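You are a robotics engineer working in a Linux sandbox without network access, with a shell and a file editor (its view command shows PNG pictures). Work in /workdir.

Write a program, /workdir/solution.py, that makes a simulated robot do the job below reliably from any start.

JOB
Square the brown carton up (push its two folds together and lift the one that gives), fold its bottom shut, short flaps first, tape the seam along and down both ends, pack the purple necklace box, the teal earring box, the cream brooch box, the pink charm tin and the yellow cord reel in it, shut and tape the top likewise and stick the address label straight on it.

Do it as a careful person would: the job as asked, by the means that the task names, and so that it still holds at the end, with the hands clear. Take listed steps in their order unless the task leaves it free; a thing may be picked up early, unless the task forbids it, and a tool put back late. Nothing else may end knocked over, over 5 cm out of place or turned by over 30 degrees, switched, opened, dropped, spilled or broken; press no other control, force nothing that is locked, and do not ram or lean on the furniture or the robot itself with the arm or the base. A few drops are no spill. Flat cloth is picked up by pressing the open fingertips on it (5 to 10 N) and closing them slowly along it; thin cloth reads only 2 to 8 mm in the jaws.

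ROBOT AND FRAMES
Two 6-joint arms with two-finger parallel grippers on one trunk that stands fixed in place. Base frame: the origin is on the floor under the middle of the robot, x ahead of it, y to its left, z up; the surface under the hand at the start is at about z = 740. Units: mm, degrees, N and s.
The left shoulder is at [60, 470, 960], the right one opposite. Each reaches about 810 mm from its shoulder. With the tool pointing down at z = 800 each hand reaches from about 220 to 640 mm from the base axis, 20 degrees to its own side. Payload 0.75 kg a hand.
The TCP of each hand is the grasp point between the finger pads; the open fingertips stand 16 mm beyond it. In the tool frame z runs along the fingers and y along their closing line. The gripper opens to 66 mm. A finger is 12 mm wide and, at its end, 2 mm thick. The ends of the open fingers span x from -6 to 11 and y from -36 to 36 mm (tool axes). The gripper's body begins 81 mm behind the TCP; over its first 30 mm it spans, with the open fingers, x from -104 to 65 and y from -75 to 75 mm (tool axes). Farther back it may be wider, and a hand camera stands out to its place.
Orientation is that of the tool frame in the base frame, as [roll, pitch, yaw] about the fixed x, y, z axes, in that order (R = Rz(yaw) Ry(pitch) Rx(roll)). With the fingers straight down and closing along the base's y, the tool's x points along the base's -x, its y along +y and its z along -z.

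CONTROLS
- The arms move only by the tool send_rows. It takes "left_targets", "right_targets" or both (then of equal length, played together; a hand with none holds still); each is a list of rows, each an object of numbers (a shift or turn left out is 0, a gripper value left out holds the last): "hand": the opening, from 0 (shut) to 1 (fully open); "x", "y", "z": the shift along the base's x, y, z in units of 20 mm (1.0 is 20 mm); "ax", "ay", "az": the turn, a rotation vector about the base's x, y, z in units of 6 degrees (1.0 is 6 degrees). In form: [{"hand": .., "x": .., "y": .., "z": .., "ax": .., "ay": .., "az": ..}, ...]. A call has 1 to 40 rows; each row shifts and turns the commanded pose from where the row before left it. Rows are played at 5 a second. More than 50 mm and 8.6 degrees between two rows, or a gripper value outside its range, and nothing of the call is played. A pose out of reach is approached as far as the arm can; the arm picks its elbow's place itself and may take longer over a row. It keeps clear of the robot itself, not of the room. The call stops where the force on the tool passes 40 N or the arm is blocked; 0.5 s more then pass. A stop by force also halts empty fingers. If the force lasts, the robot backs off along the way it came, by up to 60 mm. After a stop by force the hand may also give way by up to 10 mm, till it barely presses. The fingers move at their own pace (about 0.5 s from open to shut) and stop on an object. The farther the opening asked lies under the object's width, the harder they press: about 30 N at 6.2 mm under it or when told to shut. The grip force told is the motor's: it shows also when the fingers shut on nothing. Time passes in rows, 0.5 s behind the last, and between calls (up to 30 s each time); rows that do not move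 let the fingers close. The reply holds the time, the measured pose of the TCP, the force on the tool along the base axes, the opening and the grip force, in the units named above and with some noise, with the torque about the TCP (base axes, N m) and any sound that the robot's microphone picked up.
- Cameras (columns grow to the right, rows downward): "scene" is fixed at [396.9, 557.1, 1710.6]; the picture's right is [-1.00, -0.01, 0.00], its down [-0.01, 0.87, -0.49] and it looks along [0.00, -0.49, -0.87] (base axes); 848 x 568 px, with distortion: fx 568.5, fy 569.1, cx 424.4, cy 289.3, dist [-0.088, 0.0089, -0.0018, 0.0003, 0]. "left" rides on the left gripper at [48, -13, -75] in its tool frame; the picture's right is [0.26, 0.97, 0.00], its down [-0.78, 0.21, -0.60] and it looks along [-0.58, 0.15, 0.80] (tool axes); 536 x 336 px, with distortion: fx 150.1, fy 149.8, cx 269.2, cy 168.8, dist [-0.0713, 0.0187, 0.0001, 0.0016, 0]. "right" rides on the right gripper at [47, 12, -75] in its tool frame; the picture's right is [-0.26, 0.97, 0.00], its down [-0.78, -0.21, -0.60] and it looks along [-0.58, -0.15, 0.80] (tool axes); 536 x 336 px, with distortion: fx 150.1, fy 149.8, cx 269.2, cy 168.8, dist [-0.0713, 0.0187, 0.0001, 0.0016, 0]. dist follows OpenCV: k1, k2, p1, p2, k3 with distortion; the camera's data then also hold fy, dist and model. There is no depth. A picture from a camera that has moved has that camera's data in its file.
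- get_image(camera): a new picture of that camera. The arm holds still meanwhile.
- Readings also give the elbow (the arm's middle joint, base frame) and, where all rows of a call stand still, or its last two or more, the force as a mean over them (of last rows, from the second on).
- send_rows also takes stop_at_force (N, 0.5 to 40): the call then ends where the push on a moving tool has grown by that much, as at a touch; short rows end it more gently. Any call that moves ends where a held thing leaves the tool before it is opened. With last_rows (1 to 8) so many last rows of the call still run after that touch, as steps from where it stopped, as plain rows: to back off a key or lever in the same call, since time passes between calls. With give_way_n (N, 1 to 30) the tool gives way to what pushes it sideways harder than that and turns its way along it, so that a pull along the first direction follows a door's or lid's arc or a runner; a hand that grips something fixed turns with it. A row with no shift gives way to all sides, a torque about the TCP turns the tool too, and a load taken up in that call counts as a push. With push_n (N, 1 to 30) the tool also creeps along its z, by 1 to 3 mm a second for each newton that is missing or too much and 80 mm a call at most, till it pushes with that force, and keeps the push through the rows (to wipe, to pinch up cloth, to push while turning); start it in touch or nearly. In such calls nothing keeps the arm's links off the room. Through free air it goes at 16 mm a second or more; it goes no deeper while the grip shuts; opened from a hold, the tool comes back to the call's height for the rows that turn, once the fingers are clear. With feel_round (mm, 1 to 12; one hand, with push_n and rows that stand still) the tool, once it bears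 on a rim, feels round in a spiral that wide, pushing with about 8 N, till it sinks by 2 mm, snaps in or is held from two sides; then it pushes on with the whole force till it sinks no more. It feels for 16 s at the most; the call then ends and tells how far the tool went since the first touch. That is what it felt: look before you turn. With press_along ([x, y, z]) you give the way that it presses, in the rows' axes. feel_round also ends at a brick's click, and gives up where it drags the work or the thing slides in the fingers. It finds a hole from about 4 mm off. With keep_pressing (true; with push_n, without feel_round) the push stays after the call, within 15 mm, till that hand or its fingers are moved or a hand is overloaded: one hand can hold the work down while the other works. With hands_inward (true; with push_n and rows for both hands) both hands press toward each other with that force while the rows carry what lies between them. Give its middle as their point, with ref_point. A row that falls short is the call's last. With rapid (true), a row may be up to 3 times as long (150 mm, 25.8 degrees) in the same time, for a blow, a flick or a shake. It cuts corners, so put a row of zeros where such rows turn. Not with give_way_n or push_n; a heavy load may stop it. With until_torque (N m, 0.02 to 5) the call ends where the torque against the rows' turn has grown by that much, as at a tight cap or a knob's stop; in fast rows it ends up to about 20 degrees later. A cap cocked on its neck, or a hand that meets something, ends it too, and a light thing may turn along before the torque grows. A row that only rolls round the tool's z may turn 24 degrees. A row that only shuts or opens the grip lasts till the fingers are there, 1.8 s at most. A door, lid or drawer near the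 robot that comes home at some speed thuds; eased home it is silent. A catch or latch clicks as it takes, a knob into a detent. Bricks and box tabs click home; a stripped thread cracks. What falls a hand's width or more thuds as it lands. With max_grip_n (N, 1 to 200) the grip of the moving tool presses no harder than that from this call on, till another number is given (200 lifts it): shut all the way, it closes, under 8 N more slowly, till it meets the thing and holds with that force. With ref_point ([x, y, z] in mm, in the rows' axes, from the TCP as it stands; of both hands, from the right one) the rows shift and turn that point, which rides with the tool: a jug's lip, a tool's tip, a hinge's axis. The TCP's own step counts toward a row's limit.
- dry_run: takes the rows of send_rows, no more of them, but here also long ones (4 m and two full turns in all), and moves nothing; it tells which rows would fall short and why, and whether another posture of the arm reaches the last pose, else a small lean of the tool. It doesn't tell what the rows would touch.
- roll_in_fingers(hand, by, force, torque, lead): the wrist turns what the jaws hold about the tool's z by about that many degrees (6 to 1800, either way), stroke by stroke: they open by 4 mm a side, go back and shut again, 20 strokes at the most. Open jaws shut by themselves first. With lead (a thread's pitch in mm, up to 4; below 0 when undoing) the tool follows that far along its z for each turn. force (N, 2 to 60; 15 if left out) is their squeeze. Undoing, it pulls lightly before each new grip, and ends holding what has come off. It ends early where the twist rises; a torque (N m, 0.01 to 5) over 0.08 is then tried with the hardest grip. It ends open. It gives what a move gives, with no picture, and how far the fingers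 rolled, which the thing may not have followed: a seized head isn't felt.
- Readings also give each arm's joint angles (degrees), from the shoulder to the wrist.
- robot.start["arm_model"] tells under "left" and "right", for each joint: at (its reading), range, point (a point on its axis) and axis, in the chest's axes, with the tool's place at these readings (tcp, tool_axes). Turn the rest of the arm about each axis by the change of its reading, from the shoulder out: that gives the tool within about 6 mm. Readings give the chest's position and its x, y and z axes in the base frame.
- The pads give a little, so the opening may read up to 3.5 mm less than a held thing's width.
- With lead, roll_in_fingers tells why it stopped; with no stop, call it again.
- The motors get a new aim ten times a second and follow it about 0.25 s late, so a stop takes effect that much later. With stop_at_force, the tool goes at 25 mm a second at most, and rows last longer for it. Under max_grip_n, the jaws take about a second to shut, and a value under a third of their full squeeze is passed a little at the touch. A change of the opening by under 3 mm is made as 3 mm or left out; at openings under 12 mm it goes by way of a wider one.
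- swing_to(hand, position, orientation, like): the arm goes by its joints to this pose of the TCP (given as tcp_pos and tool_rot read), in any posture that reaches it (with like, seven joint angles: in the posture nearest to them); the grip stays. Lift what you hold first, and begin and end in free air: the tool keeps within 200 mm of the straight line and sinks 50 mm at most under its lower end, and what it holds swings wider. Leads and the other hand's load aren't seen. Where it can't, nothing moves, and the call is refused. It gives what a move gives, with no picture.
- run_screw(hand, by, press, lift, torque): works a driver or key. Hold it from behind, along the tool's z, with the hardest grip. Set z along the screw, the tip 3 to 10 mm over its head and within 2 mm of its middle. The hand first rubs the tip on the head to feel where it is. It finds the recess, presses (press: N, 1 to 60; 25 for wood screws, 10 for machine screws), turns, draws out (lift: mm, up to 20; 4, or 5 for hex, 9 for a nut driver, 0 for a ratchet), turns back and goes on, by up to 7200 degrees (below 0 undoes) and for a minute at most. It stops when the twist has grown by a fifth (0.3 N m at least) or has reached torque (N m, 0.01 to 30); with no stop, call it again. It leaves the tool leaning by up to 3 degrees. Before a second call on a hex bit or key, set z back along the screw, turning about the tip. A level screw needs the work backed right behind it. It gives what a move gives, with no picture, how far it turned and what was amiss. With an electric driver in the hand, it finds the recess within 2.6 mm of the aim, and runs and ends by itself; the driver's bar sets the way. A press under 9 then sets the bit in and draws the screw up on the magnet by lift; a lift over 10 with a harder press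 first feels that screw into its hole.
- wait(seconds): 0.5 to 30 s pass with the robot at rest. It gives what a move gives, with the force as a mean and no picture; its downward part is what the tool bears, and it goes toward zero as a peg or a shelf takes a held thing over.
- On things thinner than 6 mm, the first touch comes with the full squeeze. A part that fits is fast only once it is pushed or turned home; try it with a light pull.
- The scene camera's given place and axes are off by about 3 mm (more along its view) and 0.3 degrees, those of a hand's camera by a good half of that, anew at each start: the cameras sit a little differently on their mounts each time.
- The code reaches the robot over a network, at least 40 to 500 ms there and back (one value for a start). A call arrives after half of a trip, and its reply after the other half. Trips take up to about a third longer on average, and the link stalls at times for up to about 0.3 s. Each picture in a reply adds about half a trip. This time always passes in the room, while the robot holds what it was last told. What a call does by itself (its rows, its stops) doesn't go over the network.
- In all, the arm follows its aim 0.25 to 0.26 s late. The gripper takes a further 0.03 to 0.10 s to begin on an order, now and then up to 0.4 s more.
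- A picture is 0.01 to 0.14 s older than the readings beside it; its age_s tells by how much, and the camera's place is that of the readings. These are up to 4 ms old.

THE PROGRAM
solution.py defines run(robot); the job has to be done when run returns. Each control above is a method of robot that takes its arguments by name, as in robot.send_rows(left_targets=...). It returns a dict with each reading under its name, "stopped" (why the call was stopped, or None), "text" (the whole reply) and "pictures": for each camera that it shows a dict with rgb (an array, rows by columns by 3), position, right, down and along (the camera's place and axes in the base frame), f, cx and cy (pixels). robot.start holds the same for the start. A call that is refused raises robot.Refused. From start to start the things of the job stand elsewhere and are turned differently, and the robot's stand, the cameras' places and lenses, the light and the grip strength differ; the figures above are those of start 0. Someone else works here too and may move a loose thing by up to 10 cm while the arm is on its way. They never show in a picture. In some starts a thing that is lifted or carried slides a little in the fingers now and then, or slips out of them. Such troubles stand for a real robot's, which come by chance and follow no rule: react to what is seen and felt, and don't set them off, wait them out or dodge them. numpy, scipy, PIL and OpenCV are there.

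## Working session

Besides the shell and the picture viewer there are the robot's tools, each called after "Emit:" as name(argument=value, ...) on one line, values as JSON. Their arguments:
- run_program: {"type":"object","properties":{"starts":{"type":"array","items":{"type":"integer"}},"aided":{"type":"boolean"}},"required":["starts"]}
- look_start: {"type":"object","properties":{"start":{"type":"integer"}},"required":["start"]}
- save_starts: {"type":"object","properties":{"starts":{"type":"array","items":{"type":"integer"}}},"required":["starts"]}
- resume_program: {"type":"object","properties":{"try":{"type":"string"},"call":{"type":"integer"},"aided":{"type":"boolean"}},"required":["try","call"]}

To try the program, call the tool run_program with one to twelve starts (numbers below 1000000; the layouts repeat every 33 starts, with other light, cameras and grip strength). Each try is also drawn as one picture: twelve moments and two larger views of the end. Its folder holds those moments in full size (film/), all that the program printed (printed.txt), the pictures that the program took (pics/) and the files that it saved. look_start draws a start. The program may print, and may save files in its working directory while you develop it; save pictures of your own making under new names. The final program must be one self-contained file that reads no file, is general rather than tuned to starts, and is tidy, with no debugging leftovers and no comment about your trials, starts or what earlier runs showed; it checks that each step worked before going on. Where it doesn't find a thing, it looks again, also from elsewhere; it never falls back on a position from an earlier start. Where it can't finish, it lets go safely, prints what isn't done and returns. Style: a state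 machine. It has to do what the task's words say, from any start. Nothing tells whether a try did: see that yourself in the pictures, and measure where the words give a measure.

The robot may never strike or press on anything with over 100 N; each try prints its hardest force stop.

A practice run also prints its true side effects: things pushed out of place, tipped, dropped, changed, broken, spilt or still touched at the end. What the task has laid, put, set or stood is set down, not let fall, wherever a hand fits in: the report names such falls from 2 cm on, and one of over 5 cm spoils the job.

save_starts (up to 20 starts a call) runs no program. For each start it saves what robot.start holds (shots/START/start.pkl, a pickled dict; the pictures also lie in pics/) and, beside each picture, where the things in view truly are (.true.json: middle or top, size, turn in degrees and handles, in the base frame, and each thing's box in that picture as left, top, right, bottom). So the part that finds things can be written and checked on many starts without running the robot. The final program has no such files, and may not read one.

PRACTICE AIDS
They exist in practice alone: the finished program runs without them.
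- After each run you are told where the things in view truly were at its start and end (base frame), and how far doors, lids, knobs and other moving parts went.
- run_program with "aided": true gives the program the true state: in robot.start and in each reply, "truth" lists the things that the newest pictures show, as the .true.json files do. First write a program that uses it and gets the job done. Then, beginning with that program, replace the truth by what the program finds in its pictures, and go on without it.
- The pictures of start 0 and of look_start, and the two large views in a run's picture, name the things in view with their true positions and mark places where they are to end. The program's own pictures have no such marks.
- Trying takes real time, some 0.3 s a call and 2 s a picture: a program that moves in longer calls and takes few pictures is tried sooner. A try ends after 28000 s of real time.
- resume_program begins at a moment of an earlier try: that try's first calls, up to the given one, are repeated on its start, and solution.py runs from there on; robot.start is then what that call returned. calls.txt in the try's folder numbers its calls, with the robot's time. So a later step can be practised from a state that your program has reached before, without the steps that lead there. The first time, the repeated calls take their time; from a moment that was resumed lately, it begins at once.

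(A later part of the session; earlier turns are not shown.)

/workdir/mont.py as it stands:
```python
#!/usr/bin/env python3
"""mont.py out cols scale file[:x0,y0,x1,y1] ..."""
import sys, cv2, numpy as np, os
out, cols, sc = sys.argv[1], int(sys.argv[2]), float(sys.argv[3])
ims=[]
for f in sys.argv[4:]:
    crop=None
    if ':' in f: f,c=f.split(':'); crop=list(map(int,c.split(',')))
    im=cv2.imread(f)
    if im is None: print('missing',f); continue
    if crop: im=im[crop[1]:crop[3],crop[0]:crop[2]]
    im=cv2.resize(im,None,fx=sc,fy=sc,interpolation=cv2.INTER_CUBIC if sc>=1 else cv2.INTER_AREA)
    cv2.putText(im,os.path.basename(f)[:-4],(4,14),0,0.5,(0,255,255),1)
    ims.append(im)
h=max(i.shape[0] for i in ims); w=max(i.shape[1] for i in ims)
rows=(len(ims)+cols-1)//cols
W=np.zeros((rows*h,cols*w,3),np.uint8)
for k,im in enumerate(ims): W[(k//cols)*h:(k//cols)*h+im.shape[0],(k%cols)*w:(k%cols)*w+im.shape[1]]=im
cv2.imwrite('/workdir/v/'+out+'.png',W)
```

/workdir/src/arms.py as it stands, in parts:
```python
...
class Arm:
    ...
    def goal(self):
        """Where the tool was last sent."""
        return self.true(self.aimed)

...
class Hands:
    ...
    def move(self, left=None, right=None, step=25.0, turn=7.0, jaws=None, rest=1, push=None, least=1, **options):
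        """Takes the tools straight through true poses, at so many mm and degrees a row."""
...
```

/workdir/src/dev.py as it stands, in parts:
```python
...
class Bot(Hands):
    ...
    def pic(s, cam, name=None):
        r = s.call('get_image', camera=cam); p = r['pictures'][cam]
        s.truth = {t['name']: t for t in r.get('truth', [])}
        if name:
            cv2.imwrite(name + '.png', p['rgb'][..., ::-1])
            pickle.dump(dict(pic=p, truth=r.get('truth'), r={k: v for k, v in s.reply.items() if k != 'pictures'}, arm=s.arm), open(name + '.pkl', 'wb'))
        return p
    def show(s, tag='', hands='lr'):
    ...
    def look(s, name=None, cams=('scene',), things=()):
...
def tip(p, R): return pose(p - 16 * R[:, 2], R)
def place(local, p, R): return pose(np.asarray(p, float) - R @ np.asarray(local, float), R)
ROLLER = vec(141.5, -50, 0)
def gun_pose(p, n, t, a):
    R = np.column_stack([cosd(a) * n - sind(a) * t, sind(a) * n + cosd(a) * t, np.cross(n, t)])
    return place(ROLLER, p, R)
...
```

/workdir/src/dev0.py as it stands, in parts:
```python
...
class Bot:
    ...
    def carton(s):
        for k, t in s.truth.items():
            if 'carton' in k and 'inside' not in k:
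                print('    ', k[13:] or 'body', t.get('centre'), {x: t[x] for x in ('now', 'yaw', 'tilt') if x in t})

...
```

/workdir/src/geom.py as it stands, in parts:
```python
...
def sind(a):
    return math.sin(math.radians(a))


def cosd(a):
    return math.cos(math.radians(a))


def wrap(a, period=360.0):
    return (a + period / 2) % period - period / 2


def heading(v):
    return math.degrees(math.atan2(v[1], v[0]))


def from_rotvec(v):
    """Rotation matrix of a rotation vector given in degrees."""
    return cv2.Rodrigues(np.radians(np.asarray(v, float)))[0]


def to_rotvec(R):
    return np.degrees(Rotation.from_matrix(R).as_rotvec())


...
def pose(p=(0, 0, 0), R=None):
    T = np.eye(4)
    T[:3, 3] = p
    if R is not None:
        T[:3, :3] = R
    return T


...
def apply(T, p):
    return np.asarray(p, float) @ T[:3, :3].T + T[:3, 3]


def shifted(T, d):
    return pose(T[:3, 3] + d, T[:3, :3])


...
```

Emit:
resume_program(try="runs/023_start0", call=9, aided=true)

```text
start 0: the program ran to its end; ended at 45 s after 14 calls; force stops 0; side effects: order carton left is still touched; order gun is still touched; picture: runs/026_start0/film.png
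truly, at the start (base frame, mm): brown carton middle [484.0, 89.0, 742.0], turned -87.0 degrees; purple necklace box middle [355.0, 327.0, 765.0], turned 92.0 degrees; teal earring box middle [459.0, 288.0, 767.0], turned 92.0 degrees; cream brooch box middle [451.0, 381.0, 766.0], turned 92.0 degrees; pink charm tin middle [558.0, 296.0, 768.0], turned 95.0 degrees; yellow cord reel middle [551.0, 390.0, 769.0], turned 95.0 degrees; address label middle [405.0, -452.0, 815.0], turned -93.0 degrees; brown carton back bottom flap middle [402.0, -65.0, 751.0], turned to 0.0 degrees (shut 90.0, open 0.0); brown carton back wall middle [491.0, -61.0, 751.0], turned to 178.0 degrees (shut 90.0, open 0.0); brown carton front bottom flap middle [396.0, 85.0, 742.0], turned to 0.0 degrees (shut 90.0, open 0.0); brown carton left bottom flap middle [398.0, 120.0, 748.0], turned to 0.0 degrees (shut 90.0, open 0.0); brown carton back top flap middle [580.0, -57.0, 751.0], turned to 0.0 degrees (shut 90.0, open 0.0); brown carton left wall middle [483.0, 124.0, 748.0], turned to 2.0 degrees (shut 90.0, open 0.0); red tape gun middle [450.0, -293.0, 769.0], turned -3.0 degrees; grey project board middle [460.0, 336.0, 745.0], turned 95.0 degrees; brown carton front top flap middle [573.0, 92.0, 742.0], turned to 0.0 degrees (shut 90.0, open 0.0)
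truly, at the end (base frame, mm): purple necklace box middle [355.0, 327.0, 765.0], turned 92.0 degrees; brown carton inside top [443.0, 84.0, 818.0], turned -88.0 degrees; teal earring box middle [459.0, 288.0, 767.0], turned 92.0 degrees; cream brooch box middle [451.0, 381.0, 766.0], turned 92.0 degrees; pink charm tin middle [558.0, 296.0, 768.0], turned 95.0 degrees; yellow cord reel middle [551.0, 390.0, 769.0], turned 95.0 degrees; address label middle [405.0, -452.0, 815.0], turned -93.0 degrees; brown carton left wall middle [487.0, 121.0, 748.0], turned to 2.0 degrees (shut 90.0, open 0.0); red tape gun middle [445.0, -31.0, 942.0], turned 70.0 degrees; brown carton left bottom flap middle [402.0, 118.0, 748.0], turned to 0.0 degrees (shut 90.0, open 0.0); brown carton left top flap middle [572.0, 124.0, 748.0], turned to 0.0 degrees (shut 90.0, open 0.0); brown carton front bottom flap middle [399.0, 82.0, 742.0], turned to 0.0 degrees (shut 90.0, open 0.0); brown carton front top flap middle [577.0, 89.0, 742.0], turned to 0.0 degrees (shut 90.0, open 0.0); grey project board middle [460.0, 336.0, 745.0], turned 95.0 degrees; brown carton back bottom flap middle [405.0, -67.0, 751.0], turned to 0.0 degrees (shut 90.0, open 0.0); brown carton back wall middle [493.0, -64.0, 751.0], turned to 178.0 degrees (shut 90.0, open 0.0)
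truly, parts that move: brown carton back bottom flap turns from 90 (shut) to 0 (open) degrees: 0 at the start, 0 to 0 on the way, 0 at the end; brown carton back wall turns from 90 (shut) to 0 (open) degrees: 178 at the start, 178 to 178 on the way, 178 at the end; brown carton front bottom flap turns from 90 (shut) to 0 (open) degrees: 0 at the start, 0 to 0 on the way, 0 at the end; brown carton left bottom flap turns from 90 (shut) to 0 (open) degrees: 0 at the start, 0 to 0 on the way, 0 at the end; brown carton back top flap turns from 90 (shut) to 0 (open) degrees: 0 at the start, 0 to 0 on the way, 0 at the end; brown carton left wall turns from 90 (shut) to 0 (open) degrees: 2 at the start, 2 to 2 on the way, 2 at the end; brown carton front top flap turns from 90 (shut) to 0 (open) degrees: 0 at the start, 0 to 0 on the way, 0 at the end; brown carton right bottom flap turns from 90 (shut) to 0 (open) degrees: -0 at the start, -0 to -0 on the way, -0 at the end
[11]  | R p=543,-59,1013 e=0,1,-6 r=-1,1,-0 F=-12,-6,-1 j=22
[13]  | L p=471,178,767 e=1,-0,4 r=-0,0,-0 F=-13,8,20 j=0
[16]  | R p=541,-59,942 e=-2,1,-12 r=-1,2,-0 F=-8,-4,4 j=22
    t1 lw=2
{'centre': [563.0, -31.0, 900.0], 'yaw': 70.0, 'tilt': 122, 'foot_top_z': [745.0, 1056.0], 'handles': [[528.0, -81.0, 973.0]]} [568.2 -59.9 901.2]
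[18] 540 | L p=472,177,767 e=2,-1,4 r=-0,-0,0 F=-11,7,20 j=0 | R p=522,-61,942 e=-1,-1,-12 r=-1,2,-0 F=17,8,-10 j=22
    t540 lw=2
{'centre': [544.0, -33.0, 900.0], 'yaw': 70.0, 'tilt': 121, 'foot_top_z': [745.0, 1056.0], 'handles': [[509.0, -83.0, 973.0]]} [549.3 -61.4 901.2]
[20] 480 | L p=472,177,767 e=2,-1,4 r=-0,-0,0 F=-12,6,19 j=0 | R p=463,-61,942 e=-1,-1,-11 r=-1,2,-0 F=15,7,-10 j=22
    t480 lw=2
{'centre': [485.0, -33.0, 901.0], 'yaw': 70.0, 'tilt': 121, 'foot_top_z': [745.0, 1056.0], 'handles': [[449.0, -83.0, 973.0]]} [489.8 -62.2 901.7]
[22] 480 | L p=472,177,767 e=2,-1,4 r=-0,-0,0 F=-12,6,18 j=0 | R p=423,-59,984 e=-0,1,-6 r=-1,2,-0 F=14,8,-13 j=22
    t2 lw=2
```

```bash
cd /workdir && ls runs/026_start0/film; python3 mont.py m 4 1.1 $(for n in $(ls runs/026_start0/film | sed -n '5,12p'); do echo runs/026_start0/film/${n}:230,40,630,400; done)
```

```text
00_12s.png
01_17s.png
02_17s.png
03_25s.png
04_30s.png
05_35s.png
06_35s.png
07_37s.png
08_41s.png
09_45s.png
10_45s.png
11_45s.png
```

View /workdir/v/m.png

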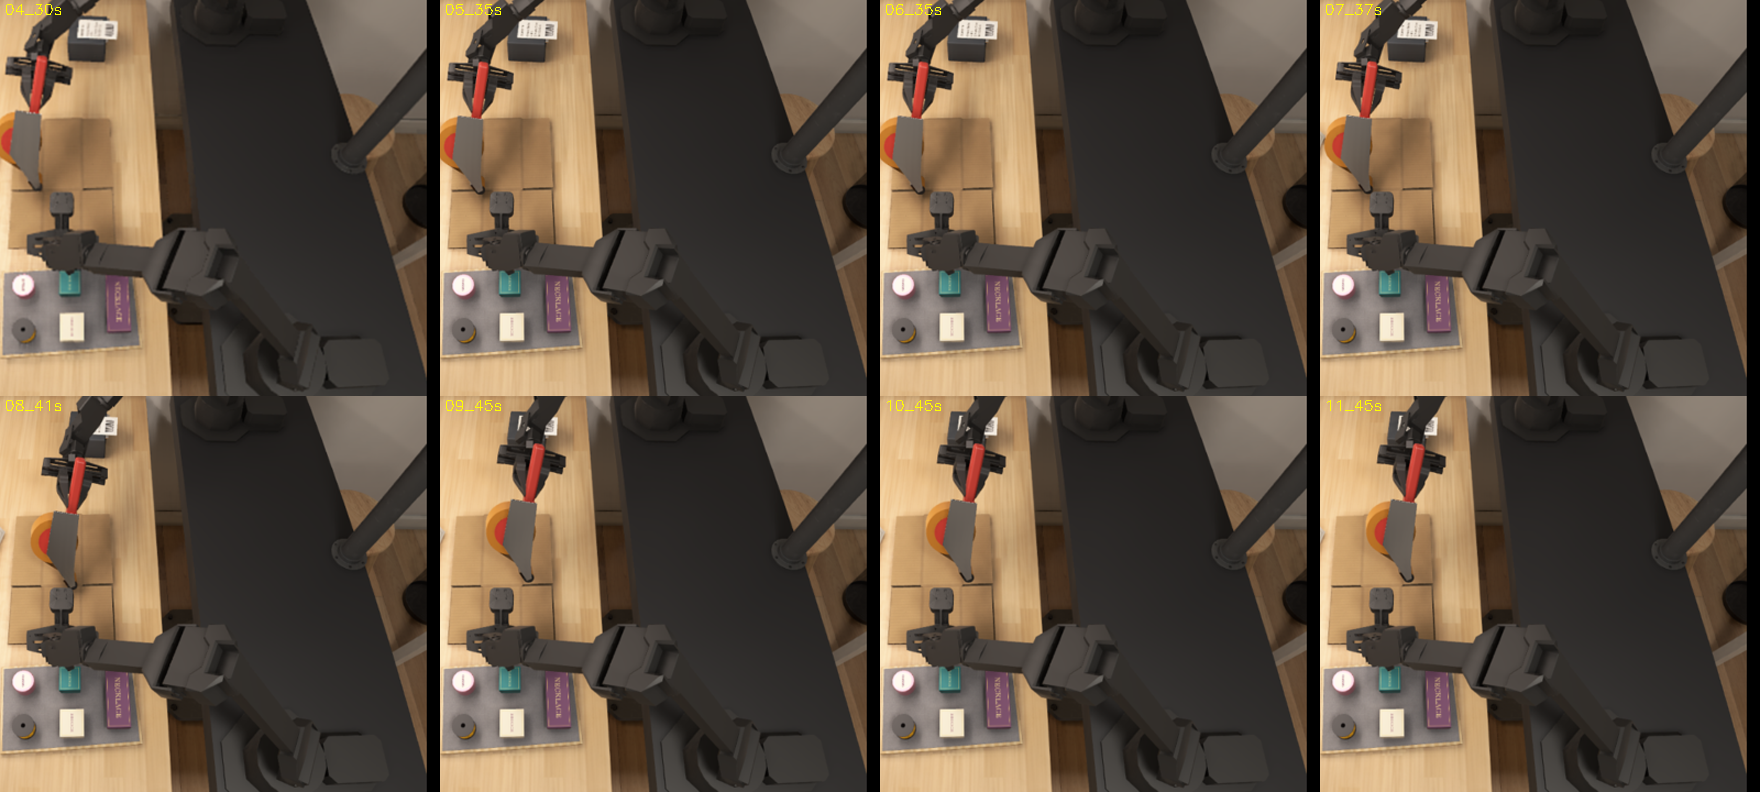

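```bash
cd /workdir
cat >> src/dev.py <<'EOF'
from scipy.optimize import least_squares
def gun_true(b, prior):
    t = b.truth.get('red tape gun')
    if not t: return None
    c = np.array(t['centre']); h = np.array(t['handles'][0]) - c
    def res(v):
        R = from_rotvec(v) @ prior[:3, :3]
        return np.r_[R @ vec(-93.2, -17, 0) - h, np.degrees(np.arccos(np.clip(R[2, 2], -1, 1))) - t['tilt'], wrap(heading(R[:, 0]) - t['yaw']) * np.hypot(*R[:2, 0]), v * 0.05]
    return pose(c, from_rotvec(least_squares(res, vec(.1, .1, .1)).x) @ prior[:3, :3])
def regrasp(b, keep=True):
    g = b.mem['grasp']; G = gun_true(b, b.R.at @ inv(g))
    if G is None: print('   no gun'); return
    d = inv(b.R.at @ inv(g)) @ G
    print('   gun off', to_rotvec(d[:3, :3]), 'roller', apply(G, ROLLER), 'axis', (G[:3, 2] * 57.3))
    if keep: b.mem['grasp'] = inv(G) @ b.R.at
EOF
cat > solution.py <<'EOF'
import sys; sys.path.insert(0,'/workdir/src')
from dev import *
def run(robot):
    b=Bot(robot); b.R.weight=4
    P=lambda x,z,a: gun_pose(vec(x,-60,z),Z,-X,a)@b.mem['grasp']
    b.move(right=shifted(b.R.goal,Z*100),step=12); b.pic('scene'); regrasp(b)
    b.move(right=P(560,830,165),step=12,turn=4); b.show('','r'); b.pic('scene'); regrasp(b)
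    Rl=aim(-Z*cosd(30)-Y*sind(30),x=Y)
    b.move(left=tip(vec(470,170,800),Rl),jaws=dict(left=0)); b.move(left=tip(vec(470,170,749),Rl),step=6,push=dict(left=-Z*8))
    b.move(right=P(560,775,165),step=10); b.pic('scene'); regrasp(b)
    b.move(right=P(560,764,165),step=4); 
    b.move(push=dict(right=-Z*10),least=3,rest=5); b.show('','r'); b.look('t1'); regrasp(b,0)
    for x in (540,480):
        b.move(right=P(x,764,165),step=5); b.show(x); b.look('t%d'%x); regrasp(b,0)
    b.move(right=P(440,800,165),step=5,push=dict(right=Z*0)); b.show(x); b.look('t2'); regrasp(b,0)
EOF
```

```text
(no output)
```

Emit:
resume_program(try="runs/023_start0", call=9, aided=true)

```text
start 0: the program ran to its end; ended at 50 s after 17 calls; force stops 0; side effects: order carton left is still touched; order gun is still touched; picture: runs/027_start0/film.png
truly, at the start (base frame, mm): brown carton middle [484.0, 89.0, 742.0], turned -87.0 degrees; purple necklace box middle [355.0, 327.0, 765.0], turned 92.0 degrees; teal earring box middle [459.0, 288.0, 767.0], turned 92.0 degrees; cream brooch box middle [451.0, 381.0, 766.0], turned 92.0 degrees; pink charm tin middle [558.0, 296.0, 768.0], turned 95.0 degrees; yellow cord reel middle [551.0, 390.0, 769.0], turned 95.0 degrees; address label middle [405.0, -452.0, 815.0], turned -93.0 degrees; brown carton back bottom flap middle [402.0, -65.0, 751.0], turned to 0.0 degrees (shut 90.0, open 0.0); brown carton back wall middle [491.0, -61.0, 751.0], turned to 178.0 degrees (shut 90.0, open 0.0); brown carton front bottom flap middle [396.0, 85.0, 742.0], turned to 0.0 degrees (shut 90.0, open 0.0); brown carton left bottom flap middle [398.0, 120.0, 748.0], turned to 0.0 degrees (shut 90.0, open 0.0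); brown carton back top flap middle [580.0, -57.0, 751.0], turned to 0.0 degrees (shut 90.0, open 0.0); brown carton left wall middle [483.0, 124.0, 748.0], turned to 2.0 degrees (shut 90.0, open 0.0); red tape gun middle [450.0, -293.0, 769.0], turned -3.0 degrees; grey project board middle [460.0, 336.0, 745.0], turned 95.0 degrees; brown carton front top flap middle [573.0, 92.0, 742.0], turned to 0.0 degrees (shut 90.0, open 0.0)
truly, at the end (base frame, mm): purple necklace box middle [355.0, 327.0, 765.0], turned 92.0 degrees; brown carton inside top [442.0, 85.0, 818.0], turned -88.0 degrees; teal earring box middle [459.0, 288.0, 767.0], turned 92.0 degrees; cream brooch box middle [451.0, 381.0, 766.0], turned 92.0 degrees; pink charm tin middle [558.0, 296.0, 768.0], turned 95.0 degrees; yellow cord reel middle [551.0, 390.0, 769.0], turned 95.0 degrees; address label middle [405.0, -452.0, 815.0], turned -93.0 degrees; brown carton left wall middle [485.0, 122.0, 748.0], turned to 2.0 degrees (shut 90.0, open 0.0); red tape gun middle [450.0, -61.0, 944.0], turned -4.0 degrees; brown carton left bottom flap middle [400.0, 118.0, 748.0], turned to 0.0 degrees (shut 90.0, open 0.0); brown carton left top flap middle [570.0, 125.0, 748.0], turned to 0.0 degrees (shut 90.0, open 0.0); brown carton front bottom flap middle [398.0, 83.0, 742.0], turned to 0.0 degrees (shut 90.0, open 0.0); brown carton front top flap middle [575.0, 90.0, 742.0], turned to 0.0 degrees (shut 90.0, open 0.0); grey project board middle [460.0, 336.0, 745.0], turned 95.0 degrees; brown carton back bottom flap middle [403.0, -67.0, 751.0], turned to 0.0 degrees (shut 90.0, open 0.0); brown carton back wall middle [492.0, -63.0, 751.0], turned to 178.0 degrees (shut 90.0, open 0.0)
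truly, parts that move: brown carton back bottom flap turns from 90 (shut) to 0 (open) degrees: 0 at the start, 0 to 0 on the way, 0 at the end; brown carton back wall turns from 90 (shut) to 0 (open) degrees: 178 at the start, 178 to 178 on the way, 178 at the end; brown carton front bottom flap turns from 90 (shut) to 0 (open) degrees: 0 at the start, 0 to 0 on the way, 0 at the end; brown carton left bottom flap turns from 90 (shut) to 0 (open) degrees: 0 at the start, 0 to 0 on the way, 0 at the end; brown carton back top flap turns from 90 (shut) to 0 (open) degrees: 0 at the start, 0 to 0.5 on the way, 0.5 at the end; brown carton left wall turns from 90 (shut) to 0 (open) degrees: 2 at the start, 2 to 2 on the way, 2 at the end; brown carton front top flap turns from 90 (shut) to 0 (open) degrees: 0 at the start, 0 to 0 on the way, 0 at the end; brown carton right bottom flap turns from 90 (shut) to 0 (open) degrees: -0 at the start, -0 to -0 on the way, -0 at the end
   gun off [-0.7  2.7  0.1] roller [ 588.5 -354.5 1008. ] axis [ 3.   0.3 57.2]
[12]  | R p=547,-61,1017 e=-0,-1,-3 r=-1,1,-0 F=-17,-9,-2 j=22
   gun off [2.2 1.1 0.1] roller [555.9 -58.8 825.6] axis [ -2.2 -57.2  -1. ]
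   gun off [-1.3 -0.3  0.4] roller [559.3 -61.5 773.5] axis [  0.6 -57.3   0.9]
[19]  | R p=549,-60,957 e=1,-0,1 r=-0,1,-1 F=0,-1,9 j=22
    t1 lw=2
   gun off [-0.5  0.2 -1. ] roller [554.8 -60.  764.8] axis [ -0.  -57.3  -0. ]
[21] 540 | L p=473,178,767 e=3,0,4 r=-0,-0,0 F=-11,7,19 j=0 | R p=529,-60,956 e=1,-1,1 r=-0,-0,-0 F=16,7,-4 j=22
    t540 lw=2
   gun off [ 1.  -0.  -0.6] roller [539.3 -60.8 764.5] axis [ -1.4 -57.3   0.1]
[23] 480 | L p=473,178,767 e=3,-0,4 r=-0,-1,0 F=-12,6,18 j=0 | R p=470,-61,957 e=2,-1,1 r=-0,-0,-1 F=14,7,-3 j=22
    t480 lw=2
   gun off [ 0.8 -0.  -0.4] roller [480.3 -61.8 764.5] axis [ -1.4 -57.3   0.1]
[25] 480 | L p=473,178,767 e=3,-0,4 r=-0,-1,0 F=-11,6,18 j=0 | R p=428,-59,986 e=0,1,-5 r=-1,1,-0 F=16,8,-14 j=22
    t2 lw=2
   gun off [ 0.4 -0.3 -0.7] roller [433.8 -63.2 794.8] axis [ -0.8 -57.3   0.9]
```

```bash
cd /workdir && python3 mont.py m 3 2.4 $(for n in t1 t480 t2; do echo runs/027_start0/${n}_s.png:270,150,490,350; done)
```

```text
(no output)
```

View /workdir/v/m.png

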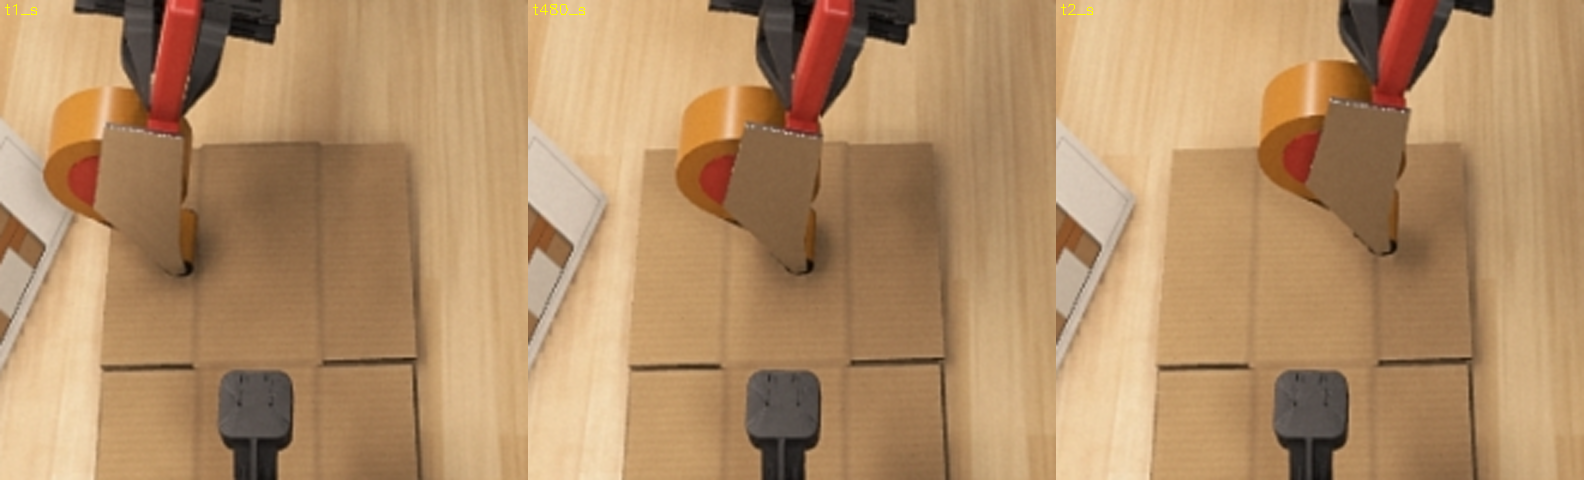

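```bash
cd /workdir && cat > solution.py <<'EOF'
import sys; sys.path.insert(0,'/workdir/src')
from dev import *
def run(robot):
    b=Bot(robot); b.R.weight=4
    P=lambda x,y,z,a: gun_pose(vec(x,y,z),Z,-X,a)@b.mem['grasp']
    b.move(left=shifted(b.L.goal,Z*100)); b.move(left=pose([300,400,1000],b.L.goal[:3,:3]))
    for a in (195,165,135):
        b.move(right=P(510,90,800,a),step=12,turn=4); b.pic('scene'); regrasp(b)
        b.move(right=P(510,90,762,a),step=5); b.move(push=dict(right=-Z*12),least=3,rest=5); b.show(a,'r'); b.look('t%d_0'%a); regrasp(b,0)
        b.move(right=P(460,90,762,a),step=5); b.show(a,'r'); b.look('t%d_1'%a)
        b.move(right=P(440,90,790,a),step=5,push=dict(right=Z*0)); b.look('t%d_2'%a)
EOF
```

```text
(no output)
```

Emit:
resume_program(try="runs/027_start0", call=25, aided=true)

```text
start 0: the program crashed; ended at 55 s after 2 calls; force stops 0; side effects: order gun is still touched; picture: runs/028_start0/film.png
truly, at the start (base frame, mm): brown carton middle [484.0, 89.0, 742.0], turned -87.0 degrees; purple necklace box middle [355.0, 327.0, 765.0], turned 92.0 degrees; teal earring box middle [459.0, 288.0, 767.0], turned 92.0 degrees; cream brooch box middle [451.0, 381.0, 766.0], turned 92.0 degrees; pink charm tin middle [558.0, 296.0, 768.0], turned 95.0 degrees; yellow cord reel middle [551.0, 390.0, 769.0], turned 95.0 degrees; address label middle [405.0, -452.0, 815.0], turned -93.0 degrees; brown carton back bottom flap middle [402.0, -65.0, 751.0], turned to 0.0 degrees (shut 90.0, open 0.0); brown carton back wall middle [491.0, -61.0, 751.0], turned to 178.0 degrees (shut 90.0, open 0.0); brown carton front bottom flap middle [396.0, 85.0, 742.0], turned to 0.0 degrees (shut 90.0, open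 0.0); brown carton left bottom flap middle [398.0, 120.0, 748.0], turned to 0.0 degrees (shut 90.0, open 0.0); brown carton back top flap middle [580.0, -57.0, 751.0], turned to 0.0 degrees (shut 90.0, open 0.0); brown carton left wall middle [483.0, 124.0, 748.0], turned to 2.0 degrees (shut 90.0, open 0.0); red tape gun middle [450.0, -293.0, 769.0], turned -3.0 degrees; grey project board middle [460.0, 336.0, 745.0], turned 95.0 degrees; brown carton front top flap middle [573.0, 92.0, 742.0], turned to 0.0 degrees (shut 90.0, open 0.0)
truly, at the end (base frame, mm): brown carton middle [486.0, 87.0, 742.0], turned -88.0 degrees; purple necklace box middle [355.0, 327.0, 765.0], turned 92.0 degrees; brown carton inside top [441.0, 86.0, 818.0], turned -88.0 degrees; teal earring box middle [459.0, 288.0, 767.0], turned 92.0 degrees; cream brooch box middle [451.0, 381.0, 766.0], turned 92.0 degrees; pink charm tin middle [558.0, 296.0, 768.0], turned 95.0 degrees; yellow cord reel middle [551.0, 390.0, 769.0], turned 95.0 degrees; address label middle [405.0, -452.0, 815.0], turned -93.0 degrees; red tape gun middle [450.0, -61.0, 943.0], turned -4.0 degrees; brown carton back bottom flap middle [403.0, -66.0, 751.0], turned to 0.0 degrees (shut 90.0, open 0.0); brown carton back wall middle [492.0, -62.0, 751.0], turned to 178.0 degrees (shut 90.0, open 0.0); brown carton back top flap middle [581.0, -59.0, 751.0], turned to 0.5 degrees (shut 90.0, open 0.0); brown carton front bottom flap middle [397.0, 84.0, 742.0], turned to 0.0 degrees (shut 90.0, open 0.0); brown carton left bottom flap middle [399.0, 119.0, 748.0], turned to 0.0 degrees (shut 90.0, open 0.0); brown carton left wall middle [484.0, 123.0, 748.0], turned to 2.0 degrees (shut 90.0, open 0.0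); grey project board middle [460.0, 336.0, 745.0], turned 95.0 degrees
truly, parts that move: brown carton back bottom flap turns from 90 (shut) to 0 (open) degrees: 0 at the start, 0 to 0 on the way, 0 at the end; brown carton back wall turns from 90 (shut) to 0 (open) degrees: 178 at the start, 178 to 178 on the way, 178 at the end; brown carton front bottom flap turns from 90 (shut) to 0 (open) degrees: 0 at the start, 0 to 0 on the way, 0 at the end; brown carton left bottom flap turns from 90 (shut) to 0 (open) degrees: 0 at the start, 0 to 0 on the way, 0 at the end; brown carton back top flap turns from 90 (shut) to 0 (open) degrees: 0 at the start, 0 to 0.5 on the way, 0.5 at the end; brown carton left wall turns from 90 (shut) to 0 (open) degrees: 2 at the start, 2 to 2 on the way, 2 at the end; brown carton front top flap turns from 90 (shut) to 0 (open) degrees: 0 at the start, 0 to 0 on the way, 0 at the end; brown carton right bottom flap turns from 90 (shut) to 0 (open) degrees: -0 at the start, -0 to -0 on the way, -0 at the end
Traceback (most recent call last):
  File "solution.py", line 8, in run
    b.move(right=P(510,90,800,a),step=12,turn=4); b.pic('scene'); regrasp(b)
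    ~~~~~~^^^^^^^^^^^^^^^^^^^^^^^^^^^^^^^^^^^^^^
  File "/workdir/src/arms.py", line 178, in move
    raise Trouble(f"the {s} hand cannot reach {np.round(T[:3, 3])}")
arms.Trouble: the right hand cannot reach [560.  59. 976.]
```

```bash
cd /workdir && cat > solution.py <<'EOF'
import sys; sys.path.insert(0,'/workdir/src')
from dev import *
def run(robot):
    b=Bot(robot); b.R.weight=4
    t=rot(Z,-12)@-X
    P=lambda s,z,a: gun_pose(vec(485,78,z)+t*s,Z,t,a)@b.mem['grasp']
    for a in (192,165,135):
        b.move(right=P(0,800,a),step=12,turn=4); b.pic('scene'); regrasp(b)
        b.move(right=P(0,761,a),step=5); b.move(push=dict(right=-Z*12),least=3,rest=5); b.show(a,'r'); b.look('t%d_0'%a); regrasp(b,0)
        b.move(right=P(40,760,a),step=5); b.show(a,'r'); b.look('t%d_1'%a)
        b.move(right=P(60,790,a),step=5,push=dict(right=Z*0)); b.look('t%d_2'%a)
EOF
```

```text
(no output)
```

Emit:
resume_program(try="runs/028_start0", call=27, aided=true)

```text
start 0: the program ran to its end; ended at 101 s after 27 calls; force stops 2, the hardest at 40 N; side effects: order gun is still touched; picture: runs/029_start0/film.png
truly, at the start (base frame, mm): brown carton middle [484.0, 89.0, 742.0], turned -87.0 degrees; purple necklace box middle [355.0, 327.0, 765.0], turned 92.0 degrees; teal earring box middle [459.0, 288.0, 767.0], turned 92.0 degrees; cream brooch box middle [451.0, 381.0, 766.0], turned 92.0 degrees; pink charm tin middle [558.0, 296.0, 768.0], turned 95.0 degrees; yellow cord reel middle [551.0, 390.0, 769.0], turned 95.0 degrees; address label middle [405.0, -452.0, 815.0], turned -93.0 degrees; brown carton back bottom flap middle [402.0, -65.0, 751.0], turned to 0.0 degrees (shut 90.0, open 0.0); brown carton back wall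 middle [491.0, -61.0, 751.0], turned to 178.0 degrees (shut 90.0, open 0.0); brown carton front bottom flap middle [396.0, 85.0, 742.0], turned to 0.0 degrees (shut 90.0, open 0.0); brown carton left bottom flap middle [398.0, 120.0, 748.0], turned to 0.0 degrees (shut 90.0, open 0.0); brown carton back top flap middle [580.0, -57.0, 751.0], turned to 0.0 degrees (shut 90.0, open 0.0); brown carton left wall middle [483.0, 124.0, 748.0], turned to 2.0 degrees (shut 90.0, open 0.0); red tape gun middle [450.0, -293.0, 769.0], turned -3.0 degrees; grey project board middle [460.0, 336.0, 745.0], turned 95.0 degrees; brown carton front top flap middle [573.0, 92.0, 742.0], turned to 0.0 degrees (shut 90.0, open 0.0)
truly, at the end (base frame, mm): brown carton middle [486.0, 87.0, 742.0], turned -88.0 degrees; purple necklace box middle [355.0, 327.0, 765.0], turned 92.0 degrees; brown carton inside top [441.0, 86.0, 818.0], turned -88.0 degrees; teal earring box middle [459.0, 288.0, 767.0], turned 92.0 degrees; cream brooch box middle [451.0, 381.0, 766.0], turned 92.0 degrees; pink charm tin middle [558.0, 296.0, 768.0], turned 95.0 degrees; yellow cord reel middle [551.0, 390.0, 769.0], turned 95.0 degrees; address label middle [405.0, -452.0, 815.0], turned -93.0 degrees; red tape gun middle [367.0, 105.0, 936.0], turned -10.0 degrees; brown carton left bottom flap middle [399.0, 119.0, 748.0], turned to 0.4 degrees (shut 90.0, open 0.0); brown carton front bottom flap middle [397.0, 84.0, 742.0], turned to 0.0 degrees (shut 90.0, open 0.0); brown carton left wall middle [484.0, 123.0, 748.0], turned to 2.0 degrees (shut 90.0, open 0.0); brown carton back bottom flap middle [403.0, -66.0, 751.0], turned to 0.0 degrees (shut 90.0, open 0.0); grey project board middle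 [460.0, 336.0, 745.0], turned 95.0 degrees; brown carton back wall middle [492.0, -62.0, 751.0], turned to 178.0 degrees (shut 90.0, open 0.0); brown carton left top flap middle [569.0, 126.0, 748.0], turned to 0.0 degrees (shut 90.0, open 0.0)
truly, parts that move: brown carton back bottom flap turns from 90 (shut) to 0 (open) degrees: 0 at the start, 0 to 0 on the way, 0 at the end; brown carton back wall turns from 90 (shut) to 0 (open) degrees: 178 at the start, 178 to 178 on the way, 178 at the end; brown carton front bottom flap turns from 90 (shut) to 0 (open) degrees: 0 at the start, 0 to 0 on the way, 0 at the end; brown carton left bottom flap turns from 90 (shut) to 0 (open) degrees: 0 at the start, 0 to 0.4 on the way, 0.4 at the end; brown carton back top flap turns from 90 (shut) to 0 (open) degrees: 0 at the start, 0 to 0.5 on the way, 0.5 at the end; brown carton left wall turns from 90 (shut) to 0 (open) degrees: 2 at the start, 2 to 2 on the way, 2 at the end; brown carton front top flap turns from 90 (shut) to 0 (open) degrees: 0 at the start, 0 to 0 on the way, 0 at the end; brown carton left top flap turns from 90 (shut) to 0 (open) degrees: 0 at the start, 0 to 0 on the way, 0 at the end
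   gun off [-2.5  0.1 -0.6] roller [482.1  75.8 799.1] axis [ -9.7 -56.5  -0.1]
[31] 192 | R p=561,62,933 e=1,-1,-6 r=0,3,-1 F=-2,-3,9 j=22
    t192_0 body [486  87 742] yaw -88.0 tilt 0 lw=2
   gun off [ 2.7 -0.8 -2.3] roller [469.1  79.7 763.9] axis [-15.  -55.3   1.9]
[33] 192 | R p=523,68,930 e=2,-3,-7 r=-0,3,-1 F=17,14,-5 j=22
    t192_1 body [486  87 742] yaw -88.0 tilt 0 lw=2
STOP stopped in row 9 (right hand): the force on the tool passed its limit at 40 N (the reading
    t192_2 body [486  87 742] yaw -88.0 tilt 0 lw=2
STOP stopped in row 5 (right hand): the force on the tool passed its limit at 40 N (the reading
   gun off [-1.1  0.7 -1.2] roller [433.4  86.7 763.5] axis [-11.3 -56.2   0.8]
[40] 165 | R p=475,83,955 e=1,1,1 r=0,0,1 F=8,9,-7 j=22
    t165_0 body [486  87 742] yaw -88.0 tilt 0 lw=2
   gun off [ 3.6 -0.1  0.2] roller [488.7  81.4 764.4] axis [-14.6 -55.4  -1. ]
[42] 165 | R p=438,90,955 e=3,-1,2 r=-0,-0,0 F=13,15,-8 j=22
    t165_1 body [486  87 742] yaw -88.0 tilt 0 lw=2
    t165_2 body [486  87 742] yaw -88.0 tilt 0 lw=2
   gun off [ 3.1 -0.2 -0.1] roller [488.8  86.6 817.9] axis [-13.1 -55.7  -3. ]
[49] 135 | R p=385,102,922 e=4,1,4 r=0,1,1 F=1,1,1 j=22
    t135_0 body [486  87 742] yaw -88.0 tilt 0 lw=2
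   gun off [ 0.2 -0.1  0.2] roller [488.6  80.8 764.2] axis [-11.  -56.2  -0. ]
[51] 135 | R p=342,107,917 e=1,-2,0 r=-1,-1,1 F=9,14,-12 j=22
    t135_1 body [486  87 742] yaw -88.0 tilt 0 lw=2
    t135_2 body [486  87 742] yaw -88.0 tilt 0 lw=2
```

```bash
cd /workdir && python3 mont.py m 3 2.2 $(for n in t192_0 t192_1 t165_2 t135_0 t135_1 t135_2; do echo runs/029_start0/${n}_s.png:270,240,500,400; done)
```

```text
(no output)
```

View /workdir/v/m.png

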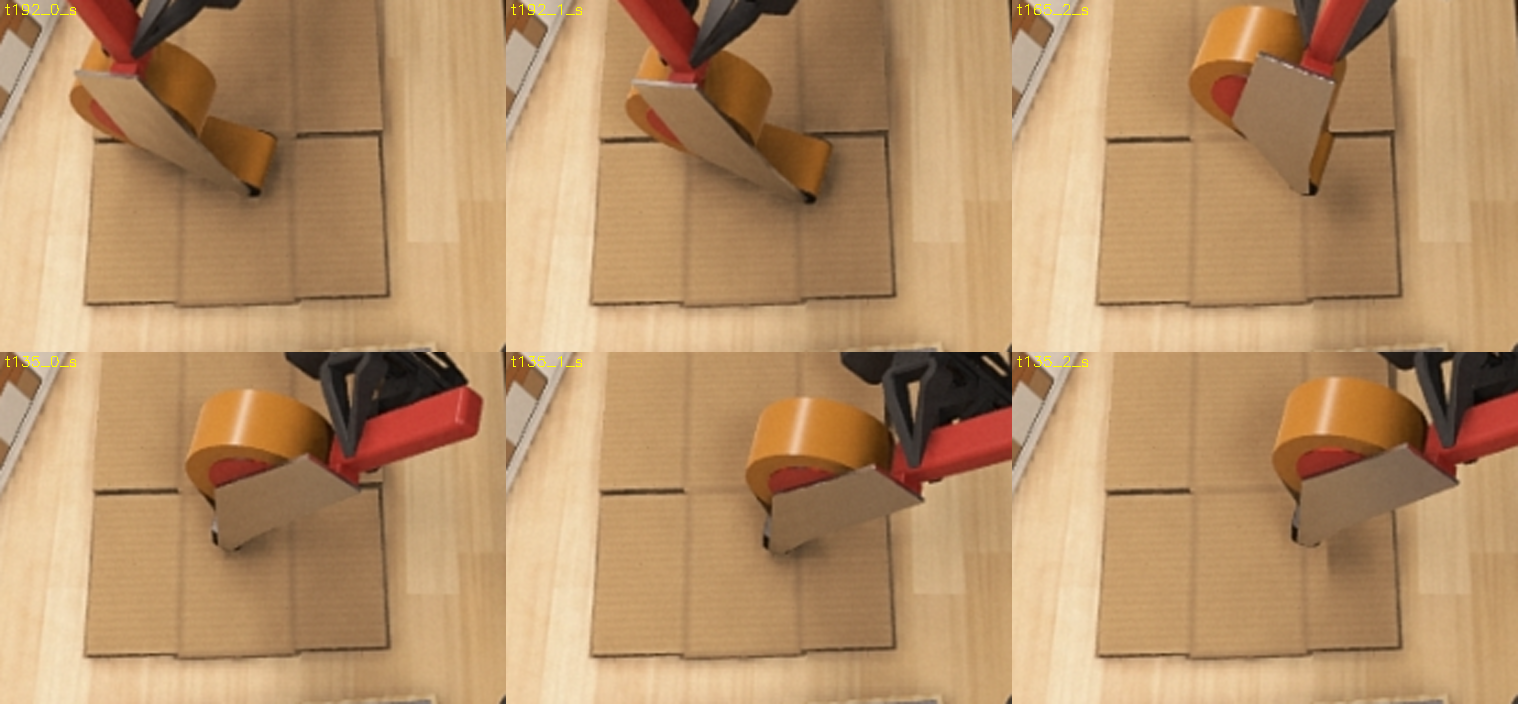

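```bash
cd /workdir
cat > solution.py <<'EOF'
import sys; sys.path.insert(0,'/workdir/src')
from dev import *
def run(robot):
    b=Bot(robot)
    A=rot(Z,93)@X; H=np.cross(A,Z)
    f=vec(9,0,16)
    L=lambda p,l=23: place(f,p,aim(-Z*cosd(l)-A*sind(l),x=-A)); R=lambda p,l=23: place(f,p,aim(-Z*cosd(l)+A*sind(l),x=A))
    tips=lambda: (apply(b.L.at,f),apply(b.R.at,f))
    pl=apply(b.L.goal,f); D=363
    pl[2]=746.5
    for th,F,s,ll,lr in ((15,16,0,23,23),(25,12,5,23,25),(35,9,30,23,30),(45,6,70,23,35),(55,4,100,24,40),(62,2,120,28,40),(75,0,125,36,45),(90,0,125,41,45),(98,0,125,41,45)):
        l=pl-A*s; r=l-A*(D+max(0,th-45)/5-150+150*cosd(th)); r[2]=741+148*sind(th)
        st=b.move(left=L(l+Z*(ll-23)*0.2,ll),right=R(r,lr),push=dict(left=-A*F,right=A*F),step=8,turn=3); b.show(th); b.look('a%d'%th)
        if st: break
    for k in range(6):
        b.move(right=shifted(b.R.goal,-A*10),step=3); b.look('rel%d'%k)
EOF
```

```text
(no output)
```

Emit:
resume_program(try="runs/020_start0", call=19, aided=true)

```text
start 0: the program ran to its end; ended at 63 s after 30 calls; force stops 0; side effects: order carton right is still touched; order carton left is still touched; order carton right bottom is still touched; picture: runs/030_start0/film.png
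truly, at the start (base frame, mm): brown carton middle [484.0, 89.0, 742.0], turned -87.0 degrees; purple necklace box middle [355.0, 327.0, 765.0], turned 92.0 degrees; teal earring box middle [459.0, 288.0, 767.0], turned 92.0 degrees; cream brooch box middle [451.0, 381.0, 766.0], turned 92.0 degrees; pink charm tin middle [558.0, 296.0, 768.0], turned 95.0 degrees; yellow cord reel middle [551.0, 390.0, 769.0], turned 95.0 degrees; address label middle [405.0, -452.0, 815.0], turned -93.0 degrees; brown carton back bottom flap middle [402.0, -65.0, 751.0], turned to 0.0 degrees (shut 90.0, open 0.0); brown carton back wall middle [491.0, -61.0, 751.0], turned to 178.0 degrees (shut 90.0, open 0.0); brown carton front bottom flap middle [396.0, 85.0, 742.0], turned to 0.0 degrees (shut 90.0, open 0.0); brown carton left bottom flap middle [398.0, 120.0, 748.0], turned to 0.0 degrees (shut 90.0, open 0.0); brown carton back top flap middle [580.0, -57.0, 751.0], turned to 0.0 degrees (shut 90.0, open 0.0); brown carton left wall middle [483.0, 124.0, 748.0], turned to 2.0 degrees (shut 90.0, open 0.0); red tape gun middle [450.0, -293.0, 769.0], turned -3.0 degrees; grey project board middle [460.0, 336.0, 745.0], turned 95.0 degrees; brown carton front top flap middle [573.0, 92.0, 742.0], turned to 0.0 degrees (shut 90.0, open 0.0)
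truly, at the end (base frame, mm): brown carton middle [489.0, -36.0, 745.0], turned -87.0 degrees; purple necklace box middle [355.0, 327.0, 765.0], turned 92.0 degrees; teal earring box middle [455.0, 273.0, 777.0], turned 94.0 degrees; cream brooch box middle [451.0, 381.0, 766.0], turned 92.0 degrees; pink charm tin middle [558.0, 296.0, 768.0], turned 95.0 degrees; yellow cord reel middle [551.0, 390.0, 769.0], turned 95.0 degrees; address label middle [405.0, -452.0, 815.0], turned -93.0 degrees; brown carton left wall middle [485.0, 52.0, 816.0], turned to 70.4 degrees (shut 90.0, open 0.0); brown carton right wall middle [495.0, -171.0, 820.0], turned to 70.4 degrees (shut 90.0, open 0.0); brown carton right bottom flap middle [410.0, -175.0, 820.0], turned to 0.3 degrees (shut 90.0, open 0.0); brown carton left bottom flap middle [400.0, 48.0, 816.0], turned to 0.0 degrees (shut 90.0, open 0.0); brown carton left top flap middle [569.0, 56.0, 816.0], turned to 0.0 degrees (shut 90.0, open 0.0); brown carton right top flap middle [580.0, -167.0, 820.0], turned to -0.0 degrees (shut 90.0, open 0.0); brown carton back wall middle [491.0, -82.0, 891.0], turned to 109.6 degrees (shut 90.0, open 0.0); red tape gun middle [454.0, -296.0, 769.0], turned -5.0 degrees; brown carton back bottom flap middle [402.0, -86.0, 891.0], turned to 0.0 degrees (shut 90.0, open 0.0)
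truly, parts that move: brown carton back bottom flap turns from 90 (shut) to 0 (open) degrees: 0 at the start, 0 to 0 on the way, 0 at the end; brown carton back wall turns from 90 (shut) to 0 (open) degrees: 178 at the start, 82 to 178 on the way, 109.6 at the end; brown carton front bottom flap turns from 90 (shut) to 0 (open) degrees: 0 at the start, 0 to 0.7 on the way, 0.6 at the end; brown carton left bottom flap turns from 90 (shut) to 0 (open) degrees: 0 at the start, 0 to 0 on the way, 0 at the end; brown carton back top flap turns from 90 (shut) to 0 (open) degrees: 0 at the start, 0 to 0 on the way, 0 at the end; brown carton left wall turns from 90 (shut) to 0 (open) degrees: 2 at the start, 2 to 98 on the way, 70.4 at the end; brown carton front top flap turns from 90 (shut) to 0 (open) degrees: 0 at the start, 0 to 0.2 on the way, 0.2 at the end; brown carton right bottom flap turns from 90 (shut) to 0 (open) degrees: 0.1 at the start, 0.1 to 0.3 on the way, 0.3 at the end
[20] 15 | L p=467,211,755 e=-2,-2,-2 r=-0,-0,-0 F=12,9,-6 j=66 | R p=490,-179,786 e=2,-5,-5 r=-0,-0,0 F=1,-19,-8 j=66
    a15 body [475  89 743] yaw -87.0 tilt 1 lw=11.8
[22] 25 | L p=468,211,756 e=-1,3,-2 r=0,0,-0 F=-16,20,3 j=66 | R p=489,-171,813 e=1,-1,-1 r=-0,-0,0 F=-1,-11,-6 j=66
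    a25 body [476  88 743] yaw -87.0 tilt 0 lw=23.4
[24] 35 | L p=472,189,755 e=2,6,-3 r=0,0,-0 F=-15,22,8 j=66 | R p=488,-182,835 e=-2,1,-0 r=0,-0,0 F=14,-2,-3 j=66
    a35 body [481  66 743] yaw -87.0 tilt 0 lw=33.3
[26] 45 | L p=475,150,756 e=3,7,-2 r=0,-0,-0 F=-15,22,9 j=66 | R p=491,-206,854 e=1,0,1 r=0,-0,0 F=15,1,-3 j=66
    a45 body [483  27 743] yaw -87.0 tilt 1 lw=43.2
[28] 55 | L p=479,122,756 e=5,9,-2 r=0,-0,-0 F=-15,21,8 j=66 | R p=491,-220,869 e=0,-1,0 r=0,-0,-0 F=14,0,-2 j=66
    a55 body [487  -3 743] yaw -87.0 tilt 1 lw=52.1
[30] 62 | L p=482,101,755 e=7,7,-2 r=0,-0,0 F=-5,15,10 j=66 | R p=492,-229,878 e=1,-4,-1 r=0,-0,0 F=4,-2,-3 j=66
    a62 body [492 -23 744] yaw -87.0 tilt 1 lw=58 fb=0.7
[32] 75 | L p=483,101,754 e=8,10,-2 r=0,-0,1 F=1,6,12 j=66 | R p=494,-206,890 e=4,-5,1 r=0,-1,-0 F=-10,-7,6 j=66
    a75 body [493 -25 744] yaw -86.0 tilt 1 lw=69.3 fb=0.7
[34] 90 | L p=481,86,766 e=6,-5,10 r=-1,-1,0 F=12,-11,12 j=66 | R p=492,-167,900 e=4,-1,6 r=1,-0,-1 F=-11,-7,8 j=66
    a90 body [492 -38 742] yaw -85.0 tilt 0 lw=90 fb=0.6
[36] 98 | L p=475,91,753 e=0,1,-3 r=-0,0,0 F=3,-3,4 j=66 | R p=490,-145,898 e=3,1,6 r=1,0,-0 F=-11,-8,9 j=66
    a98 body [492 -38 742] yaw -85.0 tilt 0 lw=98 fb=0.6
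    rel0 body [489 -34 771] yaw -87.0 tilt 15 lw=74.9 fb=0.6
    rel1 body [489 -34 768] yaw -87.0 tilt 14 lw=70.4 fb=0.6
    rel2 body [489 -35 761] yaw -87.0 tilt 10 lw=70.4 fb=0.6
    rel3 body [489 -36 756] yaw -87.0 tilt 7 lw=70.4 fb=0.6
    rel4 body [489 -36 750] yaw -87.0 tilt 4 lw=70.4 fb=0.6
    rel5 body [489 -36 745] yaw -87.0 tilt 2 lw=70.4 fb=0.6
```

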